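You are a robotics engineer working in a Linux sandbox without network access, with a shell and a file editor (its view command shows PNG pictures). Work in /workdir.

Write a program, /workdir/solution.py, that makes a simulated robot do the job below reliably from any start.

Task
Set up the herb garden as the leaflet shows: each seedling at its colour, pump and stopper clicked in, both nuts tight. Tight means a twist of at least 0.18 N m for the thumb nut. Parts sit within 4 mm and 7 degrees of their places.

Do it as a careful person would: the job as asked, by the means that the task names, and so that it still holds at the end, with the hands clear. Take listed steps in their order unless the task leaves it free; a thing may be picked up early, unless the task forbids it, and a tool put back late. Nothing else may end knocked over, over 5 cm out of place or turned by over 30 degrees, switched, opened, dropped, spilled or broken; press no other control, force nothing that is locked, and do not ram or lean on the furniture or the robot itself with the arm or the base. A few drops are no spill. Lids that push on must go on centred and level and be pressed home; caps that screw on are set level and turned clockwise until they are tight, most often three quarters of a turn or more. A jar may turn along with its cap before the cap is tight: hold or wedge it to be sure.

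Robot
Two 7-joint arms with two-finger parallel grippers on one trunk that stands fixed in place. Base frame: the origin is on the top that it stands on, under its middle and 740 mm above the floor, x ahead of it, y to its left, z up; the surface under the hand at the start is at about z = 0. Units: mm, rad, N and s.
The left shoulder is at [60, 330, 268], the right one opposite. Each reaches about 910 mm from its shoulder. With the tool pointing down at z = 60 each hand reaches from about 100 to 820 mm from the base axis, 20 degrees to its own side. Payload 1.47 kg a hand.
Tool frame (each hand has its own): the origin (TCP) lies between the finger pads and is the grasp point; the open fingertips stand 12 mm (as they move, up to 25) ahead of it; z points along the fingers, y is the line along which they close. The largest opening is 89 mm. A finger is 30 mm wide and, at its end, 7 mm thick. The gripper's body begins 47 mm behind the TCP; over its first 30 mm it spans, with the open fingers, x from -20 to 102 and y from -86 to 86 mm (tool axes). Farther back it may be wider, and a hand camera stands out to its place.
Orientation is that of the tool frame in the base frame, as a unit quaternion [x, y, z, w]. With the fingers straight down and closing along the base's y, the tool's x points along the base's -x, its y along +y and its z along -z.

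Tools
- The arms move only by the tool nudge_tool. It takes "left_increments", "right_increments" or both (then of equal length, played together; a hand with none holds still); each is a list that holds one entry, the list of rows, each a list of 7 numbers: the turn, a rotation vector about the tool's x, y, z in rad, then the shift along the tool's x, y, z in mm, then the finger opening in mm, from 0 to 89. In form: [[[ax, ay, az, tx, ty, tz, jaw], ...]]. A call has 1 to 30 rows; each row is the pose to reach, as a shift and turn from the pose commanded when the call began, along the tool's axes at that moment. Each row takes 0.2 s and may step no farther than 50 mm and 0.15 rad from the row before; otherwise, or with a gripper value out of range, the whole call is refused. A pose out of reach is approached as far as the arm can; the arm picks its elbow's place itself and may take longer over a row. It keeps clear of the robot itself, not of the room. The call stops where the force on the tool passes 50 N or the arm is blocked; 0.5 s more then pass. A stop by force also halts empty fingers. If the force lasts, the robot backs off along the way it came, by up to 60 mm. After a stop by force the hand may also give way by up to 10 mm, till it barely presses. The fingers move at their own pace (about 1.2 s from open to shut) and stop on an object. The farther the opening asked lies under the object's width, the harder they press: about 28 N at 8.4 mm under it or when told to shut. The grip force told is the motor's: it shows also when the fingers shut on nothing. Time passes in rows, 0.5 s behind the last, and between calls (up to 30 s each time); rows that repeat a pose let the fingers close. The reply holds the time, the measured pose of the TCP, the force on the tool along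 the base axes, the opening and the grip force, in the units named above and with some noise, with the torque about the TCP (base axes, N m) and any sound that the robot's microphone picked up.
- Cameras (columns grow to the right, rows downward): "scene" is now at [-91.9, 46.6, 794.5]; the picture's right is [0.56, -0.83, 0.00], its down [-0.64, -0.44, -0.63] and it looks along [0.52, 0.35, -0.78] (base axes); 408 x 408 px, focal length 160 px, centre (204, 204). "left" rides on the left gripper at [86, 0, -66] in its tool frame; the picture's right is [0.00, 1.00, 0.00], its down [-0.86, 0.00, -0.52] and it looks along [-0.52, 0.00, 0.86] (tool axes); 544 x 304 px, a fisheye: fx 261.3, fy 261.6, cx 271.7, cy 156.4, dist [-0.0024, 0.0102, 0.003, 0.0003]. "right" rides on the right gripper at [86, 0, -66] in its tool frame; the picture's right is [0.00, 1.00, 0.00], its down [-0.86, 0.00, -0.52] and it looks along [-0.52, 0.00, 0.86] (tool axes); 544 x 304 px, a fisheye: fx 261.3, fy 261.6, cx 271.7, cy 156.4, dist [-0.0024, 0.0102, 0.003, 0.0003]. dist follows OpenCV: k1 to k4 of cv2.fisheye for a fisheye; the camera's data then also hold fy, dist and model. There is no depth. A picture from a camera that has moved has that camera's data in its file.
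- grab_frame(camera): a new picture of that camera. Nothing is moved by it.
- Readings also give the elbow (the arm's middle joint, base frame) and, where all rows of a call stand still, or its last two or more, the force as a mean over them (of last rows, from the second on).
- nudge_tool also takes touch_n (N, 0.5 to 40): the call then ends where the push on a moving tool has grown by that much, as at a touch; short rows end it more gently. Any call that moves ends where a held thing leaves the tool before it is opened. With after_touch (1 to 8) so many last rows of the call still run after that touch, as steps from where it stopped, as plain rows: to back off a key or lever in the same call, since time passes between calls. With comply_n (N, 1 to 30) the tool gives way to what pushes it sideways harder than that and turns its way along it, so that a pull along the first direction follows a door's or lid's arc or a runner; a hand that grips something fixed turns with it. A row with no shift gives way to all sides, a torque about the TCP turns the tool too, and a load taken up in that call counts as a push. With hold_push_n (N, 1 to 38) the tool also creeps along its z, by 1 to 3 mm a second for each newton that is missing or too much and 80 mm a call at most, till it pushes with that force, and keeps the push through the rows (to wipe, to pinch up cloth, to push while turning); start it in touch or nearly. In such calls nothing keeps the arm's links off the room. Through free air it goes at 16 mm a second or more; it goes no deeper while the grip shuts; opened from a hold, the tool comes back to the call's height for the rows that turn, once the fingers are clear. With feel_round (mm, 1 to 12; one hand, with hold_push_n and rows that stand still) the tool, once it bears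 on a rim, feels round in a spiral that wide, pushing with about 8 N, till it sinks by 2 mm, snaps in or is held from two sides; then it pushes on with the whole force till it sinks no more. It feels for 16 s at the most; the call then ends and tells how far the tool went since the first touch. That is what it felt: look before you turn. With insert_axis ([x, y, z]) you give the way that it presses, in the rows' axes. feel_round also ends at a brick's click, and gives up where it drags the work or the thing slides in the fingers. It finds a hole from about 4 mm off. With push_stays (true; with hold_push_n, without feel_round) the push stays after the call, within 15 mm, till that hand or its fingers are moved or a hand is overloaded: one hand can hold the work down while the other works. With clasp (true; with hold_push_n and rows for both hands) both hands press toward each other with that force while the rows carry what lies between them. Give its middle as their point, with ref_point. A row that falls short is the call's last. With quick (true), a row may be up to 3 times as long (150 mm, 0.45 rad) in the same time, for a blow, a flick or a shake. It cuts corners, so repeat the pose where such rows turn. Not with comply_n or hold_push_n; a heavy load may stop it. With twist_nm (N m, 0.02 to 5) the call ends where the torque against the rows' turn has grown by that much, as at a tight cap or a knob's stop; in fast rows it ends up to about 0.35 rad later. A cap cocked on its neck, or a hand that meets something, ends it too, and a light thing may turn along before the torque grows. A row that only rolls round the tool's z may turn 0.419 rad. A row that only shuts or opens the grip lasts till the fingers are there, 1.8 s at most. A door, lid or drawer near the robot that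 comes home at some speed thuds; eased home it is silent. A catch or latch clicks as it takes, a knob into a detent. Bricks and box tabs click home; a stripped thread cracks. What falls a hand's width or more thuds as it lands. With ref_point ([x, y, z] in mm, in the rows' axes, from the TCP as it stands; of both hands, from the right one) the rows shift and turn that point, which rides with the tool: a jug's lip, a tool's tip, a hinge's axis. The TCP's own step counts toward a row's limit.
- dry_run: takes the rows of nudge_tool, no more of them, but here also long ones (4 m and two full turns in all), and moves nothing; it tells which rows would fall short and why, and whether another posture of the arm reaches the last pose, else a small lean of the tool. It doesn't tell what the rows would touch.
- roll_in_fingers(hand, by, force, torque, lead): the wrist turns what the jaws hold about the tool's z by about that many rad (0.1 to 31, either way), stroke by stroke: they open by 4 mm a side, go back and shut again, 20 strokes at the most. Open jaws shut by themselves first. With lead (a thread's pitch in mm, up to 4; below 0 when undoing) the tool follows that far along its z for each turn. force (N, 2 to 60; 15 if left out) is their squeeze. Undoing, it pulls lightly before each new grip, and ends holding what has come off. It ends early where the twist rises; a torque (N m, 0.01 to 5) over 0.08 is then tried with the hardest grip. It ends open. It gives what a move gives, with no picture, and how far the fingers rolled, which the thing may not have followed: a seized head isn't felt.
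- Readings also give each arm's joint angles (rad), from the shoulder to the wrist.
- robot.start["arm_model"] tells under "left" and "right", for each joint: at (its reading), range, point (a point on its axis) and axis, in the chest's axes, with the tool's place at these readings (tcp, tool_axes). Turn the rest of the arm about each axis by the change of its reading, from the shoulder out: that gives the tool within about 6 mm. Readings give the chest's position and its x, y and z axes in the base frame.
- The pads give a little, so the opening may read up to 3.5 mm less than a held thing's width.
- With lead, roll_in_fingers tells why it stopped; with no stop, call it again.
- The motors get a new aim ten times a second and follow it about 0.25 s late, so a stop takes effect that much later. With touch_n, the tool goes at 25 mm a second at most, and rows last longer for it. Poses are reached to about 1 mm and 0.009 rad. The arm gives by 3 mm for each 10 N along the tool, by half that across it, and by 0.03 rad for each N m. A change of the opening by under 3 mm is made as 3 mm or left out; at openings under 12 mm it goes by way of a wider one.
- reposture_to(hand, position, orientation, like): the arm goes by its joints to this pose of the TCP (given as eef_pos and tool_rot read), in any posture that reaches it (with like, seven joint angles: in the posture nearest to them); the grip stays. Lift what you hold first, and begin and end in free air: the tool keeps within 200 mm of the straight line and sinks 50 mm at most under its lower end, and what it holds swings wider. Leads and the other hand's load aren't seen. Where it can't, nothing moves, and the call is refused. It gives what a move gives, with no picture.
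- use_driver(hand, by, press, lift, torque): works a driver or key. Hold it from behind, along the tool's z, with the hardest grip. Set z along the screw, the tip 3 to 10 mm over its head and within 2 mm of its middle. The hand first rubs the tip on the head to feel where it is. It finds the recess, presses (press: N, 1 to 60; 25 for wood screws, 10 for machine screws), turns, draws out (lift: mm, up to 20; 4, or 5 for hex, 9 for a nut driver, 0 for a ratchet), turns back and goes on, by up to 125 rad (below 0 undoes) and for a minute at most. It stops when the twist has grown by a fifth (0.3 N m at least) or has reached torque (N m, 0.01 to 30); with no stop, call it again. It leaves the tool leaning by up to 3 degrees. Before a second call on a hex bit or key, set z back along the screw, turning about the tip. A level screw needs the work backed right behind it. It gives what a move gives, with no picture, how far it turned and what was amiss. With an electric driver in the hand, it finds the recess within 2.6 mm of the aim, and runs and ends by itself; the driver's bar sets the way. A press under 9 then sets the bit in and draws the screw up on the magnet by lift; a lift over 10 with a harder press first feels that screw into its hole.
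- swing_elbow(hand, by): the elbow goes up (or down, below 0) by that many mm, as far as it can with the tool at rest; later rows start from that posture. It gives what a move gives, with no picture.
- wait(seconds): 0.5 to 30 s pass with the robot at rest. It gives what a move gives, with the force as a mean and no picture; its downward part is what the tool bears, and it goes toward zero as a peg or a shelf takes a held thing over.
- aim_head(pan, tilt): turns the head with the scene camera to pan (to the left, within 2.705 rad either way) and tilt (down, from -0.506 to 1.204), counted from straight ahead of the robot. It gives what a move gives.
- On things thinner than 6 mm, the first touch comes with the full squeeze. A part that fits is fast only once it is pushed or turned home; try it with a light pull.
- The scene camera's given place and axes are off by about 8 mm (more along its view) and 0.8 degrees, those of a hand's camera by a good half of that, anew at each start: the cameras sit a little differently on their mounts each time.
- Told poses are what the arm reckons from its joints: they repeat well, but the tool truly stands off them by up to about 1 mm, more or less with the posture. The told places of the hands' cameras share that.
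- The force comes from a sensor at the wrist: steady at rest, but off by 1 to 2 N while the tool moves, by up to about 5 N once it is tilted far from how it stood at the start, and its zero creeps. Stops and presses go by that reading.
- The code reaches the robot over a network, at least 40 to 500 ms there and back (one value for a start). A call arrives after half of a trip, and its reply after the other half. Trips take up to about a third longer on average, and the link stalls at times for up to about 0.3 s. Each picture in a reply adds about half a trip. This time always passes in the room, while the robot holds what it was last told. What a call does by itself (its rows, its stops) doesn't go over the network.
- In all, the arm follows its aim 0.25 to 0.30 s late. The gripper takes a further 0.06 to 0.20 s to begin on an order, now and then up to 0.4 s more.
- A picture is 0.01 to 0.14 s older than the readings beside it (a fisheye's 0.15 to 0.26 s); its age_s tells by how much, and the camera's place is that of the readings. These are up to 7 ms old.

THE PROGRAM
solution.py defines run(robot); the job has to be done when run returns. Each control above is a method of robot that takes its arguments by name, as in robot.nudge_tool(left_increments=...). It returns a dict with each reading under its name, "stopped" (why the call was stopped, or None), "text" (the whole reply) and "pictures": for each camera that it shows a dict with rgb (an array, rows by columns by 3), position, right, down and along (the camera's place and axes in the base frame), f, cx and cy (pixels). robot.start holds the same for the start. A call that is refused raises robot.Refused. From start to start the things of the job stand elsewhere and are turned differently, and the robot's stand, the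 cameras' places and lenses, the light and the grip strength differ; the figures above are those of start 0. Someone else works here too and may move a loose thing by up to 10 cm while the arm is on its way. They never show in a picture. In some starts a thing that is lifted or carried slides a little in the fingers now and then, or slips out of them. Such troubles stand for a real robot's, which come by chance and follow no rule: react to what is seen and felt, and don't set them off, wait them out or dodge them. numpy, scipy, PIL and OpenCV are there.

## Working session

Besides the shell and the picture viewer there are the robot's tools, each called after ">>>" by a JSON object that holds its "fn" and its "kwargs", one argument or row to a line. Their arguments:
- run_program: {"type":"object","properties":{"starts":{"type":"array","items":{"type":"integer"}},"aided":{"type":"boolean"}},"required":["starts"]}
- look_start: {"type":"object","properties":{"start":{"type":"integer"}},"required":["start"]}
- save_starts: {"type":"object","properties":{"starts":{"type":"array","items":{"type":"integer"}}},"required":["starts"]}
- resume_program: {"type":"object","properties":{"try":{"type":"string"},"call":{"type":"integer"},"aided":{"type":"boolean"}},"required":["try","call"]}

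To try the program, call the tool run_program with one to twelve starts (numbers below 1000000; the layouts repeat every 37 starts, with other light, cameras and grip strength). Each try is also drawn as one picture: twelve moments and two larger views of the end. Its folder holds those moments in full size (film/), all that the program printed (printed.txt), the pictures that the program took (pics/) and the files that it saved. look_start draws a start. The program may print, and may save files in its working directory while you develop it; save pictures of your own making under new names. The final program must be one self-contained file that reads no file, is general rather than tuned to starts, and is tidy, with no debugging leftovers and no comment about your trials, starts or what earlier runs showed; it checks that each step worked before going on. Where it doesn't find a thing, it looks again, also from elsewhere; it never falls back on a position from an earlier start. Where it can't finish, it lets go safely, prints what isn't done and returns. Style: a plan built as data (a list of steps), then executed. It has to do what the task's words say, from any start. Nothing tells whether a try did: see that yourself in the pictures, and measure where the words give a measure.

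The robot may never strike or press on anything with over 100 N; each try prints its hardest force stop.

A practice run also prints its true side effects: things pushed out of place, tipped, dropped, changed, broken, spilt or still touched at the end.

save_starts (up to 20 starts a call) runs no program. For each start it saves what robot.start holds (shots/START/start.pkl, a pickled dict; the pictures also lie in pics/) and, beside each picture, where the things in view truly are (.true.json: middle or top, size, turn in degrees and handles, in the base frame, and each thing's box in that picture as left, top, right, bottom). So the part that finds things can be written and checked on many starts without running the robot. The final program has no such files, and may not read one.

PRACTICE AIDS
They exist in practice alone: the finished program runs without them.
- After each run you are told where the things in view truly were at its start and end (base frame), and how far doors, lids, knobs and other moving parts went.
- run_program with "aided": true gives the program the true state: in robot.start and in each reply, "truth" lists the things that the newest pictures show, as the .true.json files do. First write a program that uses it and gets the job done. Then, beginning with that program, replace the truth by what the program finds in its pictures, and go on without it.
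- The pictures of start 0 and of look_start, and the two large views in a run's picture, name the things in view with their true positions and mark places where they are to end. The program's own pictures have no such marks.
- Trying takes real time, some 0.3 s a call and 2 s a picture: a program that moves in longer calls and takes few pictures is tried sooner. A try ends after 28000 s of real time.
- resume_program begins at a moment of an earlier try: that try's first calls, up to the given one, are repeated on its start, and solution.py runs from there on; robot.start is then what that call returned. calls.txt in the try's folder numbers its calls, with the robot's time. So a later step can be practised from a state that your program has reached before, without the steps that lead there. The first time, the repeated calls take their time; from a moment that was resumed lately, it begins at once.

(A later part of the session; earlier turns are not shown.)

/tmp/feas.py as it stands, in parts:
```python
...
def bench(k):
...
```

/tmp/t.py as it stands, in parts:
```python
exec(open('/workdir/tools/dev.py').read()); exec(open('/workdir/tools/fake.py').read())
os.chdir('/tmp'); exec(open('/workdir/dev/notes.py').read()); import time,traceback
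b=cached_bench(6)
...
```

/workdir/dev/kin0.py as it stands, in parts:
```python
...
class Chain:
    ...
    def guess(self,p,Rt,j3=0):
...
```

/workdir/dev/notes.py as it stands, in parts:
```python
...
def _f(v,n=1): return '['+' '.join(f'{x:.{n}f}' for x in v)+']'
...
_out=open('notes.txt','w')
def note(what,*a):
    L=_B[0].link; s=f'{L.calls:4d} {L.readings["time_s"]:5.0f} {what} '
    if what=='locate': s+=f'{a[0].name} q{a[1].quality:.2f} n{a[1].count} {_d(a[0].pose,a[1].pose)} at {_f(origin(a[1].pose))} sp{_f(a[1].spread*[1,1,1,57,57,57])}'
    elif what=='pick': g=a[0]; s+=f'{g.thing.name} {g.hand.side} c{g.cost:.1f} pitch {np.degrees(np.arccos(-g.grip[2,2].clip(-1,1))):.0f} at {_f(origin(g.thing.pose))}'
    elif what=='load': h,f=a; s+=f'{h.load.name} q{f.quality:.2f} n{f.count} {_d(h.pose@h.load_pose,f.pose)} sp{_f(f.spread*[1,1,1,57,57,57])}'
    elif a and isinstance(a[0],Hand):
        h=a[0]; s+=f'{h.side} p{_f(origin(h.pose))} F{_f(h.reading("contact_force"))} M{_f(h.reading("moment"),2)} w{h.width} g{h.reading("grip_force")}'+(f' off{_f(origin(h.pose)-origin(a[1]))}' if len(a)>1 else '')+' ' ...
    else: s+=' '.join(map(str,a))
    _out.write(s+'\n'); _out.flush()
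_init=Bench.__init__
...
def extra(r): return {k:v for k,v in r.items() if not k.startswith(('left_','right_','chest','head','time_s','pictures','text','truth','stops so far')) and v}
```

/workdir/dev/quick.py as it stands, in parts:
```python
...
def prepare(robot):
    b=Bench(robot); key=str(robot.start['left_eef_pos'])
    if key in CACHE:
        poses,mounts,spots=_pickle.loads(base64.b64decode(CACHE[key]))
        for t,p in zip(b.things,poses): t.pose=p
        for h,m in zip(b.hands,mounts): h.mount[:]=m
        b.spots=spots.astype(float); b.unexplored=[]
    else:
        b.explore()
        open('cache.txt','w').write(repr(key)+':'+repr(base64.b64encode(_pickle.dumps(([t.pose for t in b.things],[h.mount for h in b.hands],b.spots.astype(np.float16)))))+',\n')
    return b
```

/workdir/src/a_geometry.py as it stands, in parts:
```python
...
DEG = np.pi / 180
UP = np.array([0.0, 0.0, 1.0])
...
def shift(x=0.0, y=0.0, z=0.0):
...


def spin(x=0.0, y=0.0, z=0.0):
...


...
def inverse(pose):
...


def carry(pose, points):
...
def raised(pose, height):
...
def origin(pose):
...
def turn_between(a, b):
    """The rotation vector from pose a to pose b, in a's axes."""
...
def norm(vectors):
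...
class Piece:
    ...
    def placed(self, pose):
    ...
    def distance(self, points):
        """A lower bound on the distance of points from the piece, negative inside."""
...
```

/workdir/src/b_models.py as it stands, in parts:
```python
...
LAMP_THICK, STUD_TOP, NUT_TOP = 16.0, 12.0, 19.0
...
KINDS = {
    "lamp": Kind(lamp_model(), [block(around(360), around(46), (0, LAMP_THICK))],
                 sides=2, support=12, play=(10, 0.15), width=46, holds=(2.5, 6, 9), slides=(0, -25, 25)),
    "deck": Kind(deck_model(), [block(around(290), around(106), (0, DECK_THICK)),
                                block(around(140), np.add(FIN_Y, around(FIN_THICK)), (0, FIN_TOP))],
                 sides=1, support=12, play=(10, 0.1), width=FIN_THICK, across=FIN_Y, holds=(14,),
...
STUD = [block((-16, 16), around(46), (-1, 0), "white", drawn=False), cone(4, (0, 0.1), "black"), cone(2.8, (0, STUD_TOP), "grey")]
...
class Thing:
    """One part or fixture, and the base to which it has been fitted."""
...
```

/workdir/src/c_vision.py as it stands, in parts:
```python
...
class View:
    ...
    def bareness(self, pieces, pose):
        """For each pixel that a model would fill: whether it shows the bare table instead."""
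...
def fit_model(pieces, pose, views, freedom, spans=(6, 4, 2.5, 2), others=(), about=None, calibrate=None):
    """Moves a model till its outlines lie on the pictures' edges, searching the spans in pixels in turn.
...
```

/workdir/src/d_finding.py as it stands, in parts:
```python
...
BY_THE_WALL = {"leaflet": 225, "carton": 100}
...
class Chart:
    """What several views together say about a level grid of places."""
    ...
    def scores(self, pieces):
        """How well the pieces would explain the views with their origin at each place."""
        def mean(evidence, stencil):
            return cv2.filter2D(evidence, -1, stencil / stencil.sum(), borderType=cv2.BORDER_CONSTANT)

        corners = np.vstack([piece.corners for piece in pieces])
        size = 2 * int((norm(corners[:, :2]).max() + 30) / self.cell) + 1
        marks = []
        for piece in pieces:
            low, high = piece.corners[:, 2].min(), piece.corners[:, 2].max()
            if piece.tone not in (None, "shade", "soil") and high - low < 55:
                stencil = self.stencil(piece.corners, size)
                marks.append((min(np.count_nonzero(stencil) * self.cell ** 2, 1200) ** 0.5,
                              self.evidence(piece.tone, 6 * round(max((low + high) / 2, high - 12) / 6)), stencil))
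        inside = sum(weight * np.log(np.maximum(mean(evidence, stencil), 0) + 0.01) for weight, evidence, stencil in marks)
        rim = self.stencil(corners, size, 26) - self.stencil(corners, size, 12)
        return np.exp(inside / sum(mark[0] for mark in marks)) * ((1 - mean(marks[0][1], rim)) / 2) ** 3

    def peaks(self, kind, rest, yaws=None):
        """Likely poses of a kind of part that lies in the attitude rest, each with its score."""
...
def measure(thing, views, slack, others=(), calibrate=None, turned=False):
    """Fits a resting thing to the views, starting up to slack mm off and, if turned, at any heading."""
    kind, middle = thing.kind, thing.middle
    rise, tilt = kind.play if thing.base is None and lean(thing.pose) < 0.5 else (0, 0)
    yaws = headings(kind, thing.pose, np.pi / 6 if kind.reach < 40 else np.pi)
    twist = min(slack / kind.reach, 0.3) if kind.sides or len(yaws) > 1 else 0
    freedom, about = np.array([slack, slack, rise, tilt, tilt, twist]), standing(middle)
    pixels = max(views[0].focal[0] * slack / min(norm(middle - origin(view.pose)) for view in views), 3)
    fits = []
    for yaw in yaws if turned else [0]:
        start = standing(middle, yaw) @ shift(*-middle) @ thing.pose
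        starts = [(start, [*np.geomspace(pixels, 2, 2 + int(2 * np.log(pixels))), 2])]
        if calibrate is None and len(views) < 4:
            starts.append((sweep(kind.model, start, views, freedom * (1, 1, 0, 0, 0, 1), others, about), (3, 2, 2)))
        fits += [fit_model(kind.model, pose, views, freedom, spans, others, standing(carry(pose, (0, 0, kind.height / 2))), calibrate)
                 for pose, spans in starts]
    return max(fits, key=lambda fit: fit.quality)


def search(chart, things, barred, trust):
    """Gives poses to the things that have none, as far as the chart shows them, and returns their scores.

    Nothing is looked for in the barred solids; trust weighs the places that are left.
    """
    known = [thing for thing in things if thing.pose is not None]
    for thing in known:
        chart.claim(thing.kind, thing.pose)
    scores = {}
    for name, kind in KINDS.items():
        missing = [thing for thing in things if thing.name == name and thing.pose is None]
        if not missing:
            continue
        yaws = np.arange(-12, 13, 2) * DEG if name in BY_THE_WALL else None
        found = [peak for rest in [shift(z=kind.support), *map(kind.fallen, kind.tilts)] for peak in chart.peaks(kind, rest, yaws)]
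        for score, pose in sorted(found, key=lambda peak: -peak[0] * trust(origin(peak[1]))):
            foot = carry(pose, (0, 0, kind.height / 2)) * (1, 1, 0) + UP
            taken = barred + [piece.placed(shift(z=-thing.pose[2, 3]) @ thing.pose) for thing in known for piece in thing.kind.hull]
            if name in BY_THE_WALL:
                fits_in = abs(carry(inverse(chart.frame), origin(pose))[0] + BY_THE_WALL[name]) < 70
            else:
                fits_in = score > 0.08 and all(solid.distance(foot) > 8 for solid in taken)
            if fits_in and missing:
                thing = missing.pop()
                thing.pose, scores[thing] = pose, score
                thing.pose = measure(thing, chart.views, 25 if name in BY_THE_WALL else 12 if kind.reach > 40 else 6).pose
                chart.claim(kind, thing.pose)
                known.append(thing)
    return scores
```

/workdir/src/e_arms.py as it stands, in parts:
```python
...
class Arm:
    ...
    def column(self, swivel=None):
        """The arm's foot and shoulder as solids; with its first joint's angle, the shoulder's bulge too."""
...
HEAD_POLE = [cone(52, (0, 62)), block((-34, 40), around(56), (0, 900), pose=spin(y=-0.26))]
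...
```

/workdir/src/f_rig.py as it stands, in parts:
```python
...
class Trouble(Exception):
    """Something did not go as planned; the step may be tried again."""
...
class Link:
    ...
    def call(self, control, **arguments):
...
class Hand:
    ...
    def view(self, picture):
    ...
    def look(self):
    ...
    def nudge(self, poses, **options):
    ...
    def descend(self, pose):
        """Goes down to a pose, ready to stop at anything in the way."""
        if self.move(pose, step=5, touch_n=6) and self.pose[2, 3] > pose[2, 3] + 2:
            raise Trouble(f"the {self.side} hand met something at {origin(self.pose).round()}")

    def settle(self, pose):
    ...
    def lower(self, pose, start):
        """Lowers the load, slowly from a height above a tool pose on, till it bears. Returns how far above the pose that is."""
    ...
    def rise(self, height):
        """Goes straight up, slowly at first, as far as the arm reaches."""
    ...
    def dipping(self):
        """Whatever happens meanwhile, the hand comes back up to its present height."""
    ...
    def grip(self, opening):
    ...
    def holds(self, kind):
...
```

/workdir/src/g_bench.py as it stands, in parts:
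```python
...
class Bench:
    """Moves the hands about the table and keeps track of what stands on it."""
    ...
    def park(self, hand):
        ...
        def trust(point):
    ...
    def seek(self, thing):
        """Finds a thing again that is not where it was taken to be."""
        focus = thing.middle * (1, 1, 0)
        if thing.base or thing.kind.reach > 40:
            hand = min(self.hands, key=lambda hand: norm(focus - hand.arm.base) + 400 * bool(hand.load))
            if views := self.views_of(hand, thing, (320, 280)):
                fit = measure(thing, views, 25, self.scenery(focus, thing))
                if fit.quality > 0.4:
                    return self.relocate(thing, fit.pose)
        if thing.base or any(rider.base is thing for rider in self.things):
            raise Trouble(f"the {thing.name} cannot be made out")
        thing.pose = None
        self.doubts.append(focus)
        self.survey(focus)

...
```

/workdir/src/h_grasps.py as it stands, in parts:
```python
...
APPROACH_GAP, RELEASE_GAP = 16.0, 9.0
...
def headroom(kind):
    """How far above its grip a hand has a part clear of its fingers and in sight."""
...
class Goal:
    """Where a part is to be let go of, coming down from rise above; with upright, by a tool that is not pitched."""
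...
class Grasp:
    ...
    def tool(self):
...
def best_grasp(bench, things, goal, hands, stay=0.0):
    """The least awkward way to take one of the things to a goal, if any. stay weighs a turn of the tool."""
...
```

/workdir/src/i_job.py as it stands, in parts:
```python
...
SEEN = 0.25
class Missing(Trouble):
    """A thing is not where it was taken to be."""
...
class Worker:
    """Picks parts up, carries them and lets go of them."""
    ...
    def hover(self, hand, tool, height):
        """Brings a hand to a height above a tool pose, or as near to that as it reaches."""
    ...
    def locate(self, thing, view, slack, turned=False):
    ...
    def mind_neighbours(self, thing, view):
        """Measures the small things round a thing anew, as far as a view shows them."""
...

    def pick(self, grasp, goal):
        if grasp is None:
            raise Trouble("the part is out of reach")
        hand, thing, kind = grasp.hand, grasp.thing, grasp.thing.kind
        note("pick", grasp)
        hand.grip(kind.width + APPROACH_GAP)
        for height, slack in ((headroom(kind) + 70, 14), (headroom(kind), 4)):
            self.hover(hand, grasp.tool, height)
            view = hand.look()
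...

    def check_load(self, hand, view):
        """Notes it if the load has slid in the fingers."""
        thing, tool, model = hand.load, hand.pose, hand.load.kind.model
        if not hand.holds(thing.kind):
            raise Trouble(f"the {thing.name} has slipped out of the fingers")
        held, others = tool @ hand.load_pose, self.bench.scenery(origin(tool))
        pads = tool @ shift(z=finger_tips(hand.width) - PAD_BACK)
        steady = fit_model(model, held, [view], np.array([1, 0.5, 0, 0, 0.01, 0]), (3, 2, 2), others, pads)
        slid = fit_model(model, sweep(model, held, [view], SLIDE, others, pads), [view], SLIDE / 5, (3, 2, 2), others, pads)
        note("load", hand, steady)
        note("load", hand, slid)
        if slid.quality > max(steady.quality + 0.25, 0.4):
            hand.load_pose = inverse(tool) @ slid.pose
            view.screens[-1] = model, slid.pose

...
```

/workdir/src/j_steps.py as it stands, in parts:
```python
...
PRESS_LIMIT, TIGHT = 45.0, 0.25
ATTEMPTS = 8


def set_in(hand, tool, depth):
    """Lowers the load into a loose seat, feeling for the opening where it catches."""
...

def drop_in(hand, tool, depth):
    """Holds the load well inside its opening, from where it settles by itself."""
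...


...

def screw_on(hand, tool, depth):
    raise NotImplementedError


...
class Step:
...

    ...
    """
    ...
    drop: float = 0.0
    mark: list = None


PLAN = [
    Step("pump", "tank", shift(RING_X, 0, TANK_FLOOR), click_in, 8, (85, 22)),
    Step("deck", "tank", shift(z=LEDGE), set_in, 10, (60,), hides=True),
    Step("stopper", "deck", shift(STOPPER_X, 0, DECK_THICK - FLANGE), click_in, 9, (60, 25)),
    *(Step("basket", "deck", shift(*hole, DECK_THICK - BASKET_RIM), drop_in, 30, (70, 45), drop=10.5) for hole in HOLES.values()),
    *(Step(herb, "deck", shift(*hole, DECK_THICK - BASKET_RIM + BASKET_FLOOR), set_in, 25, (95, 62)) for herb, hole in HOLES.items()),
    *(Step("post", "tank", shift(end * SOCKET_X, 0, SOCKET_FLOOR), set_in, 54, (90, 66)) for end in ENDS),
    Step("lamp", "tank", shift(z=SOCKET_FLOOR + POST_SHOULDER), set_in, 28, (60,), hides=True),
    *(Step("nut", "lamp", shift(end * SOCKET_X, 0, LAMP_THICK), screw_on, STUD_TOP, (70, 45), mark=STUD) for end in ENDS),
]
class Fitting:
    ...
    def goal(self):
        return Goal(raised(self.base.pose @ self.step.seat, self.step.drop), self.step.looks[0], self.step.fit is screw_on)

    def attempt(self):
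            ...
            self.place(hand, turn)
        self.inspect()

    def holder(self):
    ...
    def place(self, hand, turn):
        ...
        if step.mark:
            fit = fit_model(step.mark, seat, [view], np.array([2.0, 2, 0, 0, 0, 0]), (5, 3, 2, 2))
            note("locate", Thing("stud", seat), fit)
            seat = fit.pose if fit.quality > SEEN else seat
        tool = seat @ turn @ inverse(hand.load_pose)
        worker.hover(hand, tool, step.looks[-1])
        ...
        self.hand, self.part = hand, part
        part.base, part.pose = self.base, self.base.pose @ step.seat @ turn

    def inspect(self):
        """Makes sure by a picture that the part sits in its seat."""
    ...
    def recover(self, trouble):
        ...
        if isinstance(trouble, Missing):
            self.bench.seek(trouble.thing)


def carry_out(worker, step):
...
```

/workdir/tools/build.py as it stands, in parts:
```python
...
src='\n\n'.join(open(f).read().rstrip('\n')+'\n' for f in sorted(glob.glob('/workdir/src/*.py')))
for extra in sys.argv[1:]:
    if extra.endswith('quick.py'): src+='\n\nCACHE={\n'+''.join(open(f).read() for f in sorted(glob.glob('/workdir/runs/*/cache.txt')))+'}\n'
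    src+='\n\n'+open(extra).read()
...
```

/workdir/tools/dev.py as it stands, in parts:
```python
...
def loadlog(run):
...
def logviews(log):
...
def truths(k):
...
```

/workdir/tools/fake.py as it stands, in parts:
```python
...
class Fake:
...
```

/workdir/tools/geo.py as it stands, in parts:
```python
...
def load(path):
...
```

```bash
cd /workdir; cat tools/ev.py; for r in runs/01[3456]*; do python3 - $r <<'E'
import sys,pickle
l=pickle.load(open(sys.argv[1]+'/log.pkl','rb')); g=[i for i,(n,k,r) in enumerate(l) if n=='grab_frame']; print(sys.argv[1],len(l),len(g),g[:24])
E
done 2>&1 | cut -c1-170
```

```text
exec(open('/workdir/tools/dev.py').read())
for run in sys.argv[1:]:
    k=int(run.split('start')[1]); T=truths(k); line=''
    for n,P in pickle.load(open(f'runs/{run}/things.pkl','rb')):
        tt=[(norm(origin(Q)-origin(P)),turn_between(P,Q)) for b,Q,t in T if b==n] if P is not None else []
        if tt: d,a=min(tt,key=lambda x:x[0]); line+=f' {n[:4]}{d:.0f}'+(f'/{norm(a)/DEG:.0f}' if n in('tank','deck','pump') else '')
        elif P is None: line+=f' {n}:NONE'
    print(run,line)
runs/013_start0 21 7 [3, 11, 13, 15, 17, 19, 20]
runs/013_start17 19 7 [3, 5, 11, 13, 15, 17, 18]
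runs/013_start23 21 7 [5, 7, 13, 15, 17, 19, 20]
runs/013_start34 26 7 [6, 13, 17, 20, 22, 24, 25]
runs/013_start35 20 7 [3, 5, 12, 14, 16, 18, 19]
runs/013_start6 18 7 [5, 7, 9, 11, 14, 16, 17]
runs/014_start37 88 20 [8, 12, 17, 22, 25, 30, 32, 34, 39, 46, 49, 55, 61, 68, 71, 76, 79, 82, 84, 87]
runs/014_start43 21 4 [4, 7, 11, 18]
runs/014_start51 65 16 [6, 11, 16, 23, 30, 34, 37, 40, 43, 45, 47, 51, 54, 56, 60, 64]
runs/014_start57 83 20 [5, 11, 14, 18, 22, 26, 31, 35, 39, 43, 48, 50, 56, 59, 61, 65, 71, 75, 79, 82]
runs/014_start60 1 0 []
runs/014_start64 64 17 [6, 10, 14, 18, 22, 28, 31, 34, 38, 40, 43, 46, 49, 55, 58, 60, 63]
runs/014_start70 20 4 [4, 7, 11, 17]
runs/014_start71 75 17 [4, 9, 13, 20, 26, 33, 39, 43, 47, 49, 53, 56, 60, 64, 67, 71, 74]
runs/015_start23 139 24 [8, 11, 15, 24, 33, 37, 41, 50, 54, 58, 65, 69, 74, 80, 87, 91, 98, 101, 105, 110, 124, 127, 131, 138]
runs/015_start6 138 24 [5, 9, 16, 20, 31, 39, 43, 49, 52, 56, 60, 69, 76, 80, 86, 95, 108, 112, 116, 120, 127, 130, 133, 137]
runs/015_start70 17 3 [6, 10, 16]
runs/016_start2 627 106 [9, 13, 20, 25, 30, 36, 40, 44, 50, 54, 58, 68, 80, 83, 87, 90, 99, 102, 106, 109, 113, 115, 124, 126]
runs/016_start23 579 95 [8, 11, 15, 24, 33, 37, 41, 52, 56, 65, 73, 77, 81, 84, 88, 93, 107, 110, 114, 121, 126, 134, 136, 148]
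runs/016_start3 641 111 [5, 8, 15, 21, 29, 32, 38, 44, 54, 59, 64, 69, 72, 82, 86, 92, 96, 100, 106, 114, 122, 125, 128, 131]
runs/016_start6 544 102 [5, 9, 16, 20, 31, 39, 43, 46, 52, 56, 64, 71, 77, 81, 85, 89, 96, 99, 102, 106, 111, 113, 122, 134]
```

```bash
cd /workdir; python3 - <<'E'
def sub(f,a,b,n=1):
    s=open(f).read(); assert a in s,(f,a); open(f,'w').write(s.replace(a,b,n))
sub('src/d_finding.py','''    return max(fits, key=lambda fit: fit.quality)
''','''    for fit in fits:
        bare = np.concatenate([view.bareness(kind.model, fit.pose) for view in views])
        fit.quality *= np.clip((0.85 - bare.sum() / max(len(bare), 1)) / 0.3, 0, 1)
    return max(fits, key=lambda fit: fit.quality)
''')
s=open('src/d_finding.py').read()
s=s[:s.index('def search(')]+'''def search(chart, things, barred, trust):
    """Gives poses to the things that have none, as far as the chart shows them, and returns their scores.

    Nothing is looked for in the barred solids; trust weighs the places that are left.
    """
    taken, scores = list(barred), {}

    def claim(thing):
        chart.claim(thing.kind, thing.pose)
        taken.extend(piece.placed(shift(z=-thing.pose[2, 3]) @ thing.pose) for piece in thing.kind.hull)

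    def possible(guess):
        if guess.name in BY_THE_WALL:
            return abs(carry(inverse(chart.frame), origin(guess.pose))[0] + BY_THE_WALL[guess.name]) < 70
        return all(solid.distance(guess.middle * (1, 1, 0) + UP) > 8 for solid in taken)

    @functools.cache
    def fitted(guess):
        return measure(guess, chart.views, 25 if guess.name in BY_THE_WALL else 12 if guess.kind.reach > 40 else 6)

    for thing in things:
        if thing.pose is not None:
            claim(thing)
    for name, kind in KINDS.items():
        missing = [thing for thing in things if thing.name == name and thing.pose is None]
        if not missing:
            continue
        yaws = np.arange(-12, 13, 2) * DEG if name in BY_THE_WALL else None
        guesses = {Thing(name, pose): score for rest in [shift(z=kind.support), *map(kind.fallen, kind.tilts)]
                   for score, pose in chart.peaks(kind, rest, yaws) if score > 0.08 or name in BY_THE_WALL}
        hopes = {guess: score * trust(guess.middle) for guess, score in guesses.items()}
        for thing in missing:
            rivals = list(itertools.islice(filter(possible, sorted(hopes, key=hopes.get, reverse=True)), 3))
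            if rivals:
                best = max((guess for guess in rivals if hopes[guess] > 0.4 * hopes[rivals[0]]),
                           key=lambda guess: hopes[guess] * (fitted(guess).quality + 0.1))
                thing.pose, scores[thing] = fitted(best).pose, guesses[best]
                DEBUG[thing] = fitted(best).quality
                claim(thing)
    return scores
'''
open('src/d_finding.py','w').write(s)
E
cat > /tmp/ev3.py <<'E'
exec(open('/workdir/tools/dev.py').read()); exec(open('/workdir/tools/fake.py').read()); import time
DEBUG={}
for run in sys.argv[1:]:
    k=int(run.split('start')[1]); log=loadlog(run); V=logviews(log)[:9]
    f=Fake(k%37); f.start=log[0][2]; b=Bench(f); t0=time.time()
    barred = HEAD_POLE + [solid for hand in b.hands for solid in hand.arm.column()]
    sc=search(Chart(V,b.wall,*b.area,4.0),b.things,barred,lambda p:1/(1+(abs(carry(inverse(b.wall),p)[1]-b.middle-100)/700)**4)); T=truths(k); line=''
    for t in b.things:
        n,P=t.name,t.pose
        tt=[(norm(origin(Q)-origin(P)),turn_between(P,Q)) for c,Q,_ in T if c==n] if P is not None else []
        if tt: d,a=min(tt,key=lambda x:x[0]); line+=f' {n[:3]}{d:.0f}({sc[t]*10:.0f},{DEBUG[t]*10:.0f})'
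        elif P is None: line+=f' {n}:NONE'
    print(run,line,round(time.time()-t0))
E
(python3 /tmp/ev3.py 014_start37 014_start51 014_start57 014_start64 014_start71 > /tmp/o1 2>&1 &) ; python3 /tmp/ev3.py 016_start2 016_start3 016_start6 016_start23; sleep 15; cat /tmp/o1
```

```text
016_start2  lam12(7,7) dec12(4,5) tan6(4,4) sag6(6,2) min2(6,4) thy6(4,4) bas5(6,3) bas3(8,6) bas5(7,6) bas2(8,6) bas2(6,5) pum5(8,5) nut5(9,5) nut3(9,4) pos336(1,2) pos569(1,2) 9
016_start3  lam8(6,5) dec7(5,4) tan3(3,5) sag4(3,4) min1(3,5) thy4(4,5) bas4(7,4) bas2(7,5) bas1(8,5) bas6(5,4) bas6(4,5) pum3(7,5) nut3(8,4) nut5(8,4) pos435(3,2) pos475(2,2) 10
016_start6  lam8(7,5) dec6(4,3) tan7(4,4) sag6(3,3) min4(4,4) thy5(2,3) bas6(5,3) bas4(7,5) bas4(6,6) bas5(6,5) bas7(6,4) pum3(7,4) nut6(8,4) nut8(8,4) pos379(1,2) pos411(1,2) 9
016_start23  lam5(7,6) dec4(7,5) tan4(1,4) sag4(4,5) min4(5,6) thy3(5,5) bas2(7,4) bas2(8,5) bas3(8,6) bas4(7,6) bas2(7,5) pum2(7,6) nut4(8,5) nut3(8,5) pos6(1,6) pos1073(1,2) 10
014_start37  lam5(7,7) dec10(5,6) tan7(3,5) sag5(5,4) min4(5,4) thy5(4,4) bas3(6,3) bas4(7,5) bas6(7,5) bas3(4,4) bas129(3,3) pum391(1,3) nut2(8,4) nut5(8,4) pos2(2,5) pos3(1,5) 10
014_start51  lam5(7,6) dec10(4,5) tan3(3,3) sto3(8,5) sag4(6,4) min6(7,6) thy3(2,3) bas4(6,5) bas6(7,6) bas5(7,6) bas5(6,5) bas5(5,5) pum8(8,5) nut7(9,4) nut6(8,5) pos4(2,5) pos63(1,4) 10
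014_start57  lam9(7,8) dec7(6,5) tan1(4,5) sag4(6,5) min5(6,5) thy3(4,6) bas4(7,4) bas4(8,7) bas4(6,7) bas4(8,7) bas4(5,6) pum3(7,6) nut3(9,5) nut5(7,5) pos2(1,3) pos346(2,3) 10
014_start64  lam4(4,4) dec5(5,3) tan7(2,4) sag5(4,3) min4(5,3) thy6(2,4) bas5(6,4) bas7(8,6) bas5(7,5) bas4(6,4) bas6(6,4) pum5(7,5) nut4(7,4) nut4(6,4) pos5(1,3) pos3(1,3) 10
014_start71  lam5(5,7) dec3(6,5) tan2(3,6) sag2(3,5) min3(6,5) thy2(3,6) bas3(6,4) bas3(7,6) bas3(7,7) bas4(7,5) bas3(7,5) pum1(7,5) nut2(8,5) nut1(9,5) pos4(2,5) pos4(2,4) 9
```

```bash
cd /workdir; sed -i 's/if piece.tone not in (None, "shade", "soil") and high - low < 55:/if piece.tone not in (None, "shade", "soil", "mirror") and high - low < 55:/' src/d_finding.py
(python3 /tmp/ev3.py 014_start37 014_start51 014_start57 014_start64 014_start71 > /tmp/o1 2>&1 &) ; python3 /tmp/ev3.py 016_start2 016_start3 016_start6 016_start23 > /tmp/o2; sleep 15; cat /tmp/o2 /tmp/o1 | sed -E 's/ lam.* pum/ pum/'
```

```text
016_start2  pum5(8,5) nut5(9,5) nut3(9,4) pos7(6,4) pos2(6,3) 10
016_start3  pum3(7,5) nut3(8,4) nut5(8,4) pos6(3,3) pos6(3,3) 10
016_start6  pum3(7,4) nut6(8,4) nut8(8,4) pos2(3,3) pos5(2,2) 10
016_start23  pum2(7,6) nut4(8,5) nut3(8,5) pos6(7,6) pos5(3,4) 10
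014_start37  pum391(1,3) nut2(8,4) nut5(8,4) pos2(6,5) pos3(6,5) 10
014_start51  pum8(8,5) nut7(9,4) nut6(8,5) pos4(7,5) pos61(6,3) 10
014_start57  pum3(7,6) nut3(9,5) nut5(7,5) pos3(7,4) pos2(6,3) 10
014_start64  pum5(7,5) nut4(7,4) nut4(6,4) pos5(5,4) pos5(5,3) 10
014_start71  pum1(7,5) nut2(8,5) nut1(9,5) pos4(8,5) pos4(8,4) 9
```

```bash
cd /workdir; python3 - <<'E'
def sub(f,a,b,n=1):
    s=open(f).read(); assert a in s,(f,a); open(f,'w').write(s.replace(a,b,n))
sub('src/d_finding.py','''                DEBUG[thing] = fitted(best).quality
''','')
sub('src/g_bench.py','''        self.doubts.append(focus)
''','')
s=open('src/i_job.py').read()
i=s.index('    def pick(self'); j=s.index('    def check_load')
s=s[:i]+'''    def approach(self, grasp, goal):
        """Brings the open fingers over a thing, measuring it on the way, and returns the grasp as corrected."""
        if grasp is None:
            raise Trouble("the part is out of reach")
        hand, thing, kind = grasp.hand, grasp.thing, grasp.thing.kind
        note("pick", grasp)
        hand.grip(kind.width + APPROACH_GAP)
        for height, slack in ((headroom(kind) + 70, 14), (headroom(kind), 4)):
            self.hover(hand, grasp.tool, height)
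            view = hand.look()
            self.locate(thing, view, slack, turned=slack > 10)
            if slack > 10:
                self.mind_neighbours(thing, view)
            grasp = best_grasp(self.bench, [thing], goal, [hand], stay=3)
            if grasp is None:
                raise Trouble(f"the {thing.name} needs another grasp")
        self.hover(hand, grasp.tool, headroom(kind))
        return grasp

    def pick(self, grasp, goal):
        grasp = self.approach(grasp, goal)
        hand, thing, kind = grasp.hand, grasp.thing, grasp.thing.kind
        with hand.dipping():
            hand.descend(grasp.tool)
            hand.grip(kind.width - kind.squeeze)
            note("gripped", hand, grasp.tool)
            if not hand.holds(kind):
                hand.grip(kind.width + APPROACH_GAP)
                raise Missing(thing)
            hand.load, hand.load_pose = thing, inverse(hand.pose) @ thing.pose @ grasp.turn
            hand.load_pose[1, 3] = inverse(grasp.grip)[1, 3]
        return hand

'''+s[j:]
open('src/i_job.py','w').write(s)
sub('src/f_rig.py','''> pose[2, 3] + 2:
            raise''','''> pose[2, 3] + 2:
            self.setbacks.append(pose)
            raise''')
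sub('src/j_steps.py','''def drop_in(''','''def peck_in(hand, tool, depth):
    """Tries a long load's foot at places round its opening in turn, as feeling round would only tilt it."""
    across = tool[:3, 1]
    for forth, aside in PECKS:
        aim = shift(*forth * np.cross(across, UP) + aside * across) @ tool
        if hand.lower(aim, depth + 4) < depth - 8:
            return set_in(hand, aim, depth)
        hand.rise(5)
    raise Trouble(f"the {hand.load.name} does not go in")


def drop_in(''')
sub('src/j_steps.py','''ATTEMPTS = 8
''','''PECKS = ((0, 0), (2, 0), (-2, 0), (0, 1.5), (0, -1.5), (4, 0), (-4, 0), (2, 1.5), (-2, -1.5), (2, -1.5), (-2, 1.5))
ATTEMPTS = 8
''')
sub('src/j_steps.py','''def screw_on(hand, tool, depth):
    raise NotImplementedError
''','''def tighten(worker, nut):
    """Runs a nut down its stud till it is tight."""
    goal = Goal(nut.pose, headroom(nut.kind), upright=True)
    grasp = worker.approach(best_grasp(worker.bench, [nut], goal, worker.bench.hands, stay=1), goal)
    hand = grasp.hand
    with hand.dipping():
        try:
            hand.descend(grasp.tool)
            for _ in range(4):
                reply = hand.link.call("roll_in_fingers", hand=hand.side, by=15, force=20, torque=TIGHT, lead=1.0)
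                note("rolled", hand, grasp.tool, extra(reply), hand.joints)
                if reply["stopped"]:
                    break
            hand.grip(nut.kind.width - 10)
            note("regrip", hand, grasp.tool)
            reply = hand.nudge([hand.pose @ spin(z=0.01 * k) for k in range(1, 25)], twist_nm=0.22)
            note("twisted", hand, grasp.tool, extra(reply), hand.joints)
            reply = hand.nudge([hand.pose] * 3)
            note("twisted", hand, grasp.tool, extra(reply), hand.joints)
        finally:
            hand.grip(nut.kind.width + RELEASE_GAP)
    nut.pose[2, 3] = nut.base.pose[2, 3] + LAMP_THICK
''')
sub('src/j_steps.py','''    mark: list = None
''','''    mark: list = None
    finish: Callable = None
''')
sub('src/j_steps.py','set_in, 54,','peck_in, 54,')
sub('src/j_steps.py','screw_on, STUD_TOP, (70, 45), mark=STUD)','set_in, 8, (70, 45), drop=4, mark=STUD, finish=tighten)')
sub('src/j_steps.py','self.step.fit is screw_on)','self.step.finish is tighten)')
sub('src/j_steps.py','''        self.inspect()
''','''        if self.step.finish:
            self.step.finish(self.worker, self.part)
        self.inspect()
''')
sub('src/j_steps.py','''        part.base, part.pose = self.base, self.base.pose @ step.seat @ turn
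''','''        part.base, part.pose = self.base, seat @ turn if step.mark else self.base.pose @ step.seat @ turn
''')
sub('src/j_steps.py','''            fit = fit_model(step.mark, seat, [view], np.array([2.0, 2, 0, 0, 0, 0]), (5, 3, 2, 2))
            note("locate", Thing("stud", seat), fit)
            seat = fit.pose if fit.quality > SEEN else seat
''','''            fit = fit_model(step.mark, raised(seat, -step.drop), [view], np.array([2.0, 2, 0, 0, 0, 0]), (5, 3, 2, 2))
            note("locate", Thing("stud", raised(seat, -step.drop)), fit)
            seat = raised(fit.pose, step.drop) if fit.quality > SEEN else seat
''')
sub('src/j_steps.py','''            self.bench.seek(trouble.thing)
''','''            self.bench.doubts.append(trouble.thing.middle)
            self.bench.seek(trouble.thing)
''')
sub('dev/notes.py','''    _out.write(s''','''    if what in('locate','load') and 'truth' in L.readings and (what=='load' or a[0].name!='stud'):
        t=a[0] if what=='locate' else a[0].load; P=a[1].pose if what=='locate' else a[0].pose@a[0].load_pose
        c=carry(P,(0,0,t.kind.height/2)); T=[x for x in L.readings['truth'] if t.name in x['name']]
        if T:
            x=min(T,key=lambda x:norm(x['centre']-c)); d=x['centre']-c
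            if what=='load': d=P[:3,:3].T@d
            s=s.split(' sp[')[0]+f' T{_f(d)}t{x["tilt"]}'
    _out.write(s''')
E
cat > dev/exp7.py <<'E'
def run(robot):
    b=prepare(robot); w=Worker(b)
    for step in PLAN:
        note('STEP',step.part,round(time.process_time()))
        try: carry_out(w,step)
        except GiveUp as e:
            print('GAVE UP',e); break
    for h in b.hands: b.park(h)
E
mkdir -p old_caches; for f in runs/016*/cache.txt; do cp $f old_caches/$(basename $(dirname $f)).txt; done
python3 - <<'E'
s=open('/workdir/tools/build.py').read()
s=s.replace("sorted(glob.glob('/workdir/runs/*/cache.txt')))","sorted(glob.glob('/workdir/runs/*/cache.txt')) if f.split('/')[-2]>'018' and 'fresh' not in sys.argv)").replace("for extra in sys.argv[1:]:","for extra in [a for a in sys.argv[1:] if a!='fresh']:")
open('/workdir/tools/build.py','w').write(s)
s=open('/workdir/dev/quick.py').read().replace("key=str(robot.start['left_eef_pos'])","key=str((robot.start['left_eef_pos'],robot.start['right_eef_pos'],int(np.sum(robot.start['pictures']['scene']['rgb'])//2000000)))")
open('/workdir/dev/quick.py','w').write(s)
E
cat >> /tmp/t.py <<'E'
E
python3 /tmp/t.py 2>&1 | tail -5; python3 tools/build.py dev/notes.py dev/quick.py dev/exp7.py dev/record.py
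```

```text
post 275 533.6 0.9
post 296 578.6 0.6
lamp 320 624.6 1.7
nut 354 688.6 1.3
nut 385 747.4 1.7
```

>>> {"fn": "run_program", "kwargs": {
  "starts": [6,10,15,18],
  "aided": true
}}

```text
start 6: the program ran to its end; ended at 624 s after 333 calls; force stops 0; side effects: herb stopper on the floor; picture: runs/018_start6/film.png
truly, at the start (base frame, mm): herb garden tank middle [272.0, -234.0, 35.0], turned -53.0 degrees; planting deck middle [216.0, 80.0, 26.0], turned 46.0 degrees; net basket middle [469.0, -474.0, 26.0], turned 144.0 degrees; basil seedling middle [776.0, -487.0, 43.0], turned -115.0 degrees; net basket middle [486.0, -577.0, 26.0], turned -95.0 degrees; thyme seedling middle [636.0, -503.0, 47.0], turned -45.0 degrees; net basket middle [670.0, -574.0, 26.0], turned -162.0 degrees; mint seedling middle [847.0, -376.0, 43.0], turned -109.0 degrees; net basket middle [576.0, -352.0, 26.0], turned -71.0 degrees; sage seedling middle [674.0, -465.0, 47.0], turned -45.0 degrees; lamp post middle [138.0, 146.0, 115.0], turned -49.0 degrees; lamp post middle [186.0, 188.0, 115.0], turned -49.0 degrees; grow lamp middle [486.0, -71.0, 22.0], turned -47.0 degrees; water pump middle [519.0, -387.0, 17.0], turned 130.0 degrees; thumb nut middle [636.0, -289.0, 10.0], turned -104.0 degrees; thumb nut middle [673.0, -230.0, 10.0], turned 63.0 degrees
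truly, at the end (base frame, mm): herb garden tank middle [271.0, -231.0, 35.0], turned -53.0 degrees; planting deck middle [273.0, -230.0, 75.0], turned -53.0 degrees; net basket middle [469.0, -474.0, 26.0], turned 144.0 degrees; basil seedling middle [776.0, -487.0, 43.0], turned -115.0 degrees; net basket middle [486.0, -577.0, 26.0], turned -95.0 degrees; thyme seedling middle [636.0, -503.0, 47.0], turned -45.0 degrees; net basket middle [670.0, -574.0, 26.0], turned -162.0 degrees; mint seedling middle [847.0, -376.0, 43.0], turned -109.0 degrees; net basket middle [576.0, -352.0, 26.0], turned -71.0 degrees; sage seedling middle [674.0, -465.0, 47.0], turned -45.0 degrees; lamp post middle [138.0, 146.0, 115.0], turned -49.0 degrees; lamp post middle [186.0, 188.0, 115.0], turned -49.0 degrees; grow lamp middle [486.0, -71.0, 22.0], turned -47.0 degrees; water pump middle [344.0, -326.0, 27.0], turned 25.0 degrees; thumb nut middle [636.0, -289.0, 10.0], turned -104.0 degrees; thumb nut middle [673.0, -230.0, 10.0], turned 63.0 degrees
stopper: the deck is not where it was
stopper: stopped (right hand): the held thing left the tool; the commanded pose is now the measured one
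stopper: the deck is not where it was
stopper: stopped (right hand): the held thing left the tool; the commanded pose is now the measured one
GAVE UP the stopper was not found

start 10: the program ran to its end; ended at 1523 s after 637 calls; force stops 0; side effects: none; picture: runs/018_start10/film.png
truly, at the start (base frame, mm): herb garden tank middle [276.0, 268.0, 35.0], turned 85.0 degrees; planting deck middle [340.0, 557.0, 26.0], turned -2.0 degrees; net basket middle [101.0, 56.0, 26.0], turned -57.0 degrees; basil seedling middle [309.0, -268.0, 43.0], turned -173.0 degrees; net basket middle [600.0, -49.0, 26.0], turned 93.0 degrees; thyme seedling middle [114.0, -79.0, 43.0], turned 97.0 degrees; net basket middle [383.0, -32.0, 26.0], turned -31.0 degrees; mint seedling middle [398.0, -227.0, 43.0], turned -88.0 degrees; net basket middle [563.0, 36.0, 26.0], turned 132.0 degrees; sage seedling middle [128.0, -135.0, 43.0], turned 76.0 degrees; lamp post middle [200.0, 672.0, 115.0], turned -58.0 degrees; lamp post middle [255.0, 706.0, 115.0], turned -58.0 degrees; grow lamp middle [416.0, 279.0, 22.0], turned 84.0 degrees; water pump middle [228.0, 10.0, 23.0], turned -60.0 degrees; thumb nut middle [431.0, 54.0, 10.0], turned -1.0 degrees; thumb nut middle [469.0, -168.0, 10.0], turned -75.0 degrees
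truly, at the end (base frame, mm): herb garden tank middle [276.0, 269.0, 35.0], turned 85.0 degrees; planting deck middle [275.0, 268.0, 72.0], turned 85.0 degrees; net basket middle [279.0, 344.0, 52.0], turned 105.0 degrees; basil seedling middle [263.0, 171.0, 72.0], turned -147.0 degrees; net basket middle [274.0, 287.0, 52.0], turned 56.0 degrees; thyme seedling middle [269.0, 227.0, 72.0], turned 108.0 degrees; net basket middle [270.0, 228.0, 52.0], turned -71.0 degrees; mint seedling middle [274.0, 287.0, 72.0], turned -121.0 degrees; net basket middle [264.0, 171.0, 52.0], turned -35.0 degrees; sage seedling middle [280.0, 345.0, 72.0], turned 72.0 degrees; lamp post middle [262.0, 105.0, 115.0], turned 83.0 degrees; grow lamp middle [277.0, 268.0, 204.0], turned 85.0 degrees; thumb nut middle [262.0, 105.0, 219.0], turned -131.0 degrees; thumb nut middle [290.0, 432.0, 219.0], turned -41.0 degrees

start 15: the program ran to its end; ended at 1108 s after 590 calls; force stops 0; side effects: none; picture: runs/018_start15/film.png
truly, at the start (base frame, mm): herb garden tank middle [304.0, 185.0, 35.0], turned -89.0 degrees; planting deck middle [313.0, 447.0, 26.0], turned -1.0 degrees; net basket middle [350.0, -161.0, 26.0], turned -130.0 degrees; basil seedling middle [352.0, -255.0, 47.0], turned -90.0 degrees; net basket middle [492.0, -312.0, 26.0], turned 67.0 degrees; thyme seedling middle [244.0, -255.0, 47.0], turned -90.0 degrees; net basket middle [440.0, -153.0, 26.0], turned -59.0 degrees; mint seedling middle [353.0, -340.0, 43.0], turned 48.0 degrees; net basket middle [523.0, -179.0, 26.0], turned 153.0 degrees; sage seedling middle [184.0, -294.0, 43.0], turned -92.0 degrees; lamp post middle [329.0, 585.0, 115.0], turned -115.0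 degrees; lamp post middle [387.0, 558.0, 115.0], turned -115.0 degrees; grow lamp middle [413.0, 170.0, 22.0], turned -91.0 degrees; water pump middle [189.0, -118.0, 17.0], turned 165.0 degrees; thumb nut middle [486.0, -76.0, 10.0], turned -45.0 degrees; thumb nut middle [593.0, -111.0, 10.0], turned 67.0 degrees
truly, at the end (base frame, mm): herb garden tank middle [299.0, 188.0, 35.0], turned -89.0 degrees; planting deck middle [299.0, 189.0, 72.0], turned -89.0 degrees; net basket middle [300.0, 229.0, 52.0], turned -82.0 degrees; basil seedling middle [299.0, 287.0, 72.0], turned -89.0 degrees; net basket middle [302.0, 114.0, 52.0], turned 37.0 degrees; thyme seedling middle [300.0, 229.0, 72.0], turned -104.0 degrees; net basket middle [301.0, 172.0, 52.0], turned -42.0 degrees; mint seedling middle [301.0, 172.0, 72.0], turned 139.0 degrees; net basket middle [299.0, 288.0, 52.0], turned 50.0 degrees; sage seedling middle [301.0, 114.0, 72.0], turned -46.0 degrees; lamp post middle [296.0, 352.0, 115.0], turned 1.0 degrees; lamp post middle [303.0, 24.0, 115.0], turned 1.0 degrees; grow lamp middle [413.0, 170.0, 22.0], turned -91.0 degrees; thumb nut middle [486.0, -76.0, 10.0], turned -45.0 degrees; thumb nut middle [593.0, -111.0, 10.0], turned 67.0 degrees; filler stopper middle [301.0, 67.0, 70.0], turned 91.0 degrees
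lamp: no hand can take the lamp to its place
lamp: no hand can take the lamp to its place
lamp: no hand can take the lamp to its place
lamp: no hand can take the lamp to its place
lamp: no hand can take the lamp to its place
lamp: no hand can take the lamp to its place
lamp: no hand can take the lamp to its place
lamp: no hand can take the lamp to its place
GAVE UP no hand can take the lamp to its place

start 18: the program ran to its end; ended at 273 s after 137 calls; force stops 0; side effects: herb pump is still touched; picture: runs/018_start18/film.png
truly, at the start (base frame, mm): herb garden tank middle [261.0, 274.0, 35.0], turned 100.0 degrees; planting deck middle [362.0, 560.0, 26.0], turned -5.0 degrees; net basket middle [204.0, -230.0, 26.0], turned -118.0 degrees; basil seedling middle [357.0, -214.0, 43.0], turned -82.0 degrees; net basket middle [354.0, -15.0, 26.0], turned -132.0 degrees; thyme seedling middle [246.0, -137.0, 47.0], turned -92.0 degrees; net basket middle [513.0, -43.0, 26.0], turned -85.0 degrees; mint seedling middle [419.0, -231.0, 43.0], turned -133.0 degrees; net basket middle [615.0, -107.0, 26.0], turned -72.0 degrees; sage seedling middle [300.0, -139.0, 47.0], turned -92.0 degrees; lamp post middle [356.0, 680.0, 115.0], turned -98.0 degrees; lamp post middle [419.0, 671.0, 115.0], turned -98.0 degrees; grow lamp middle [430.0, 179.0, 22.0], turned -90.0 degrees; water pump middle [95.0, 60.0, 17.0], turned 145.0 degrees; thumb nut middle [330.0, 52.0, 10.0], turned -112.0 degrees; thumb nut middle [424.0, -46.0, 10.0], turned -31.0 degrees
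truly, at the end (base frame, mm): herb garden tank middle [261.0, 274.0, 35.0], turned 100.0 degrees; planting deck middle [362.0, 560.0, 26.0], turned -5.0 degrees; net basket middle [204.0, -230.0, 26.0], turned -118.0 degrees; basil seedling middle [357.0, -214.0, 43.0], turned -82.0 degrees; net basket middle [354.0, -15.0, 26.0], turned -132.0 degrees; thyme seedling middle [246.0, -137.0, 47.0], turned -92.0 degrees; net basket middle [513.0, -43.0, 26.0], turned -85.0 degrees; mint seedling middle [419.0, -231.0, 43.0], turned -133.0 degrees; net basket middle [615.0, -107.0, 26.0], turned -72.0 degrees; sage seedling middle [300.0, -139.0, 47.0], turned -92.0 degrees; lamp post middle [356.0, 680.0, 115.0], turned -98.0 degrees; lamp post middle [419.0, 671.0, 115.0], turned -98.0 degrees; grow lamp middle [430.0, 179.0, 22.0], turned -90.0 degrees; water pump middle [61.0, -733.0, 476.0], turned -91.0 degrees; thumb nut middle [330.0, 52.0, 10.0], turned -112.0 degrees; thumb nut middle [424.0, -46.0, 10.0], turned -31.0 degrees
pump: the right hand fell short of [244. 385. 135.]
pump: the right hand fell short of [243. 385. 215.]
pump: the right hand fell short of [243. 385. 219.]
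pump: the right hand fell short of [243. 385. 219.]
pump: the right hand fell short of [243. 385. 219.]
pump: the right hand fell short of [243. 385. 219.]
pump: the right hand fell short of [243. 385. 219.]
pump: the right hand fell short of [243. 385. 219.]
GAVE UP the right hand fell short of [243. 385. 219.]
```

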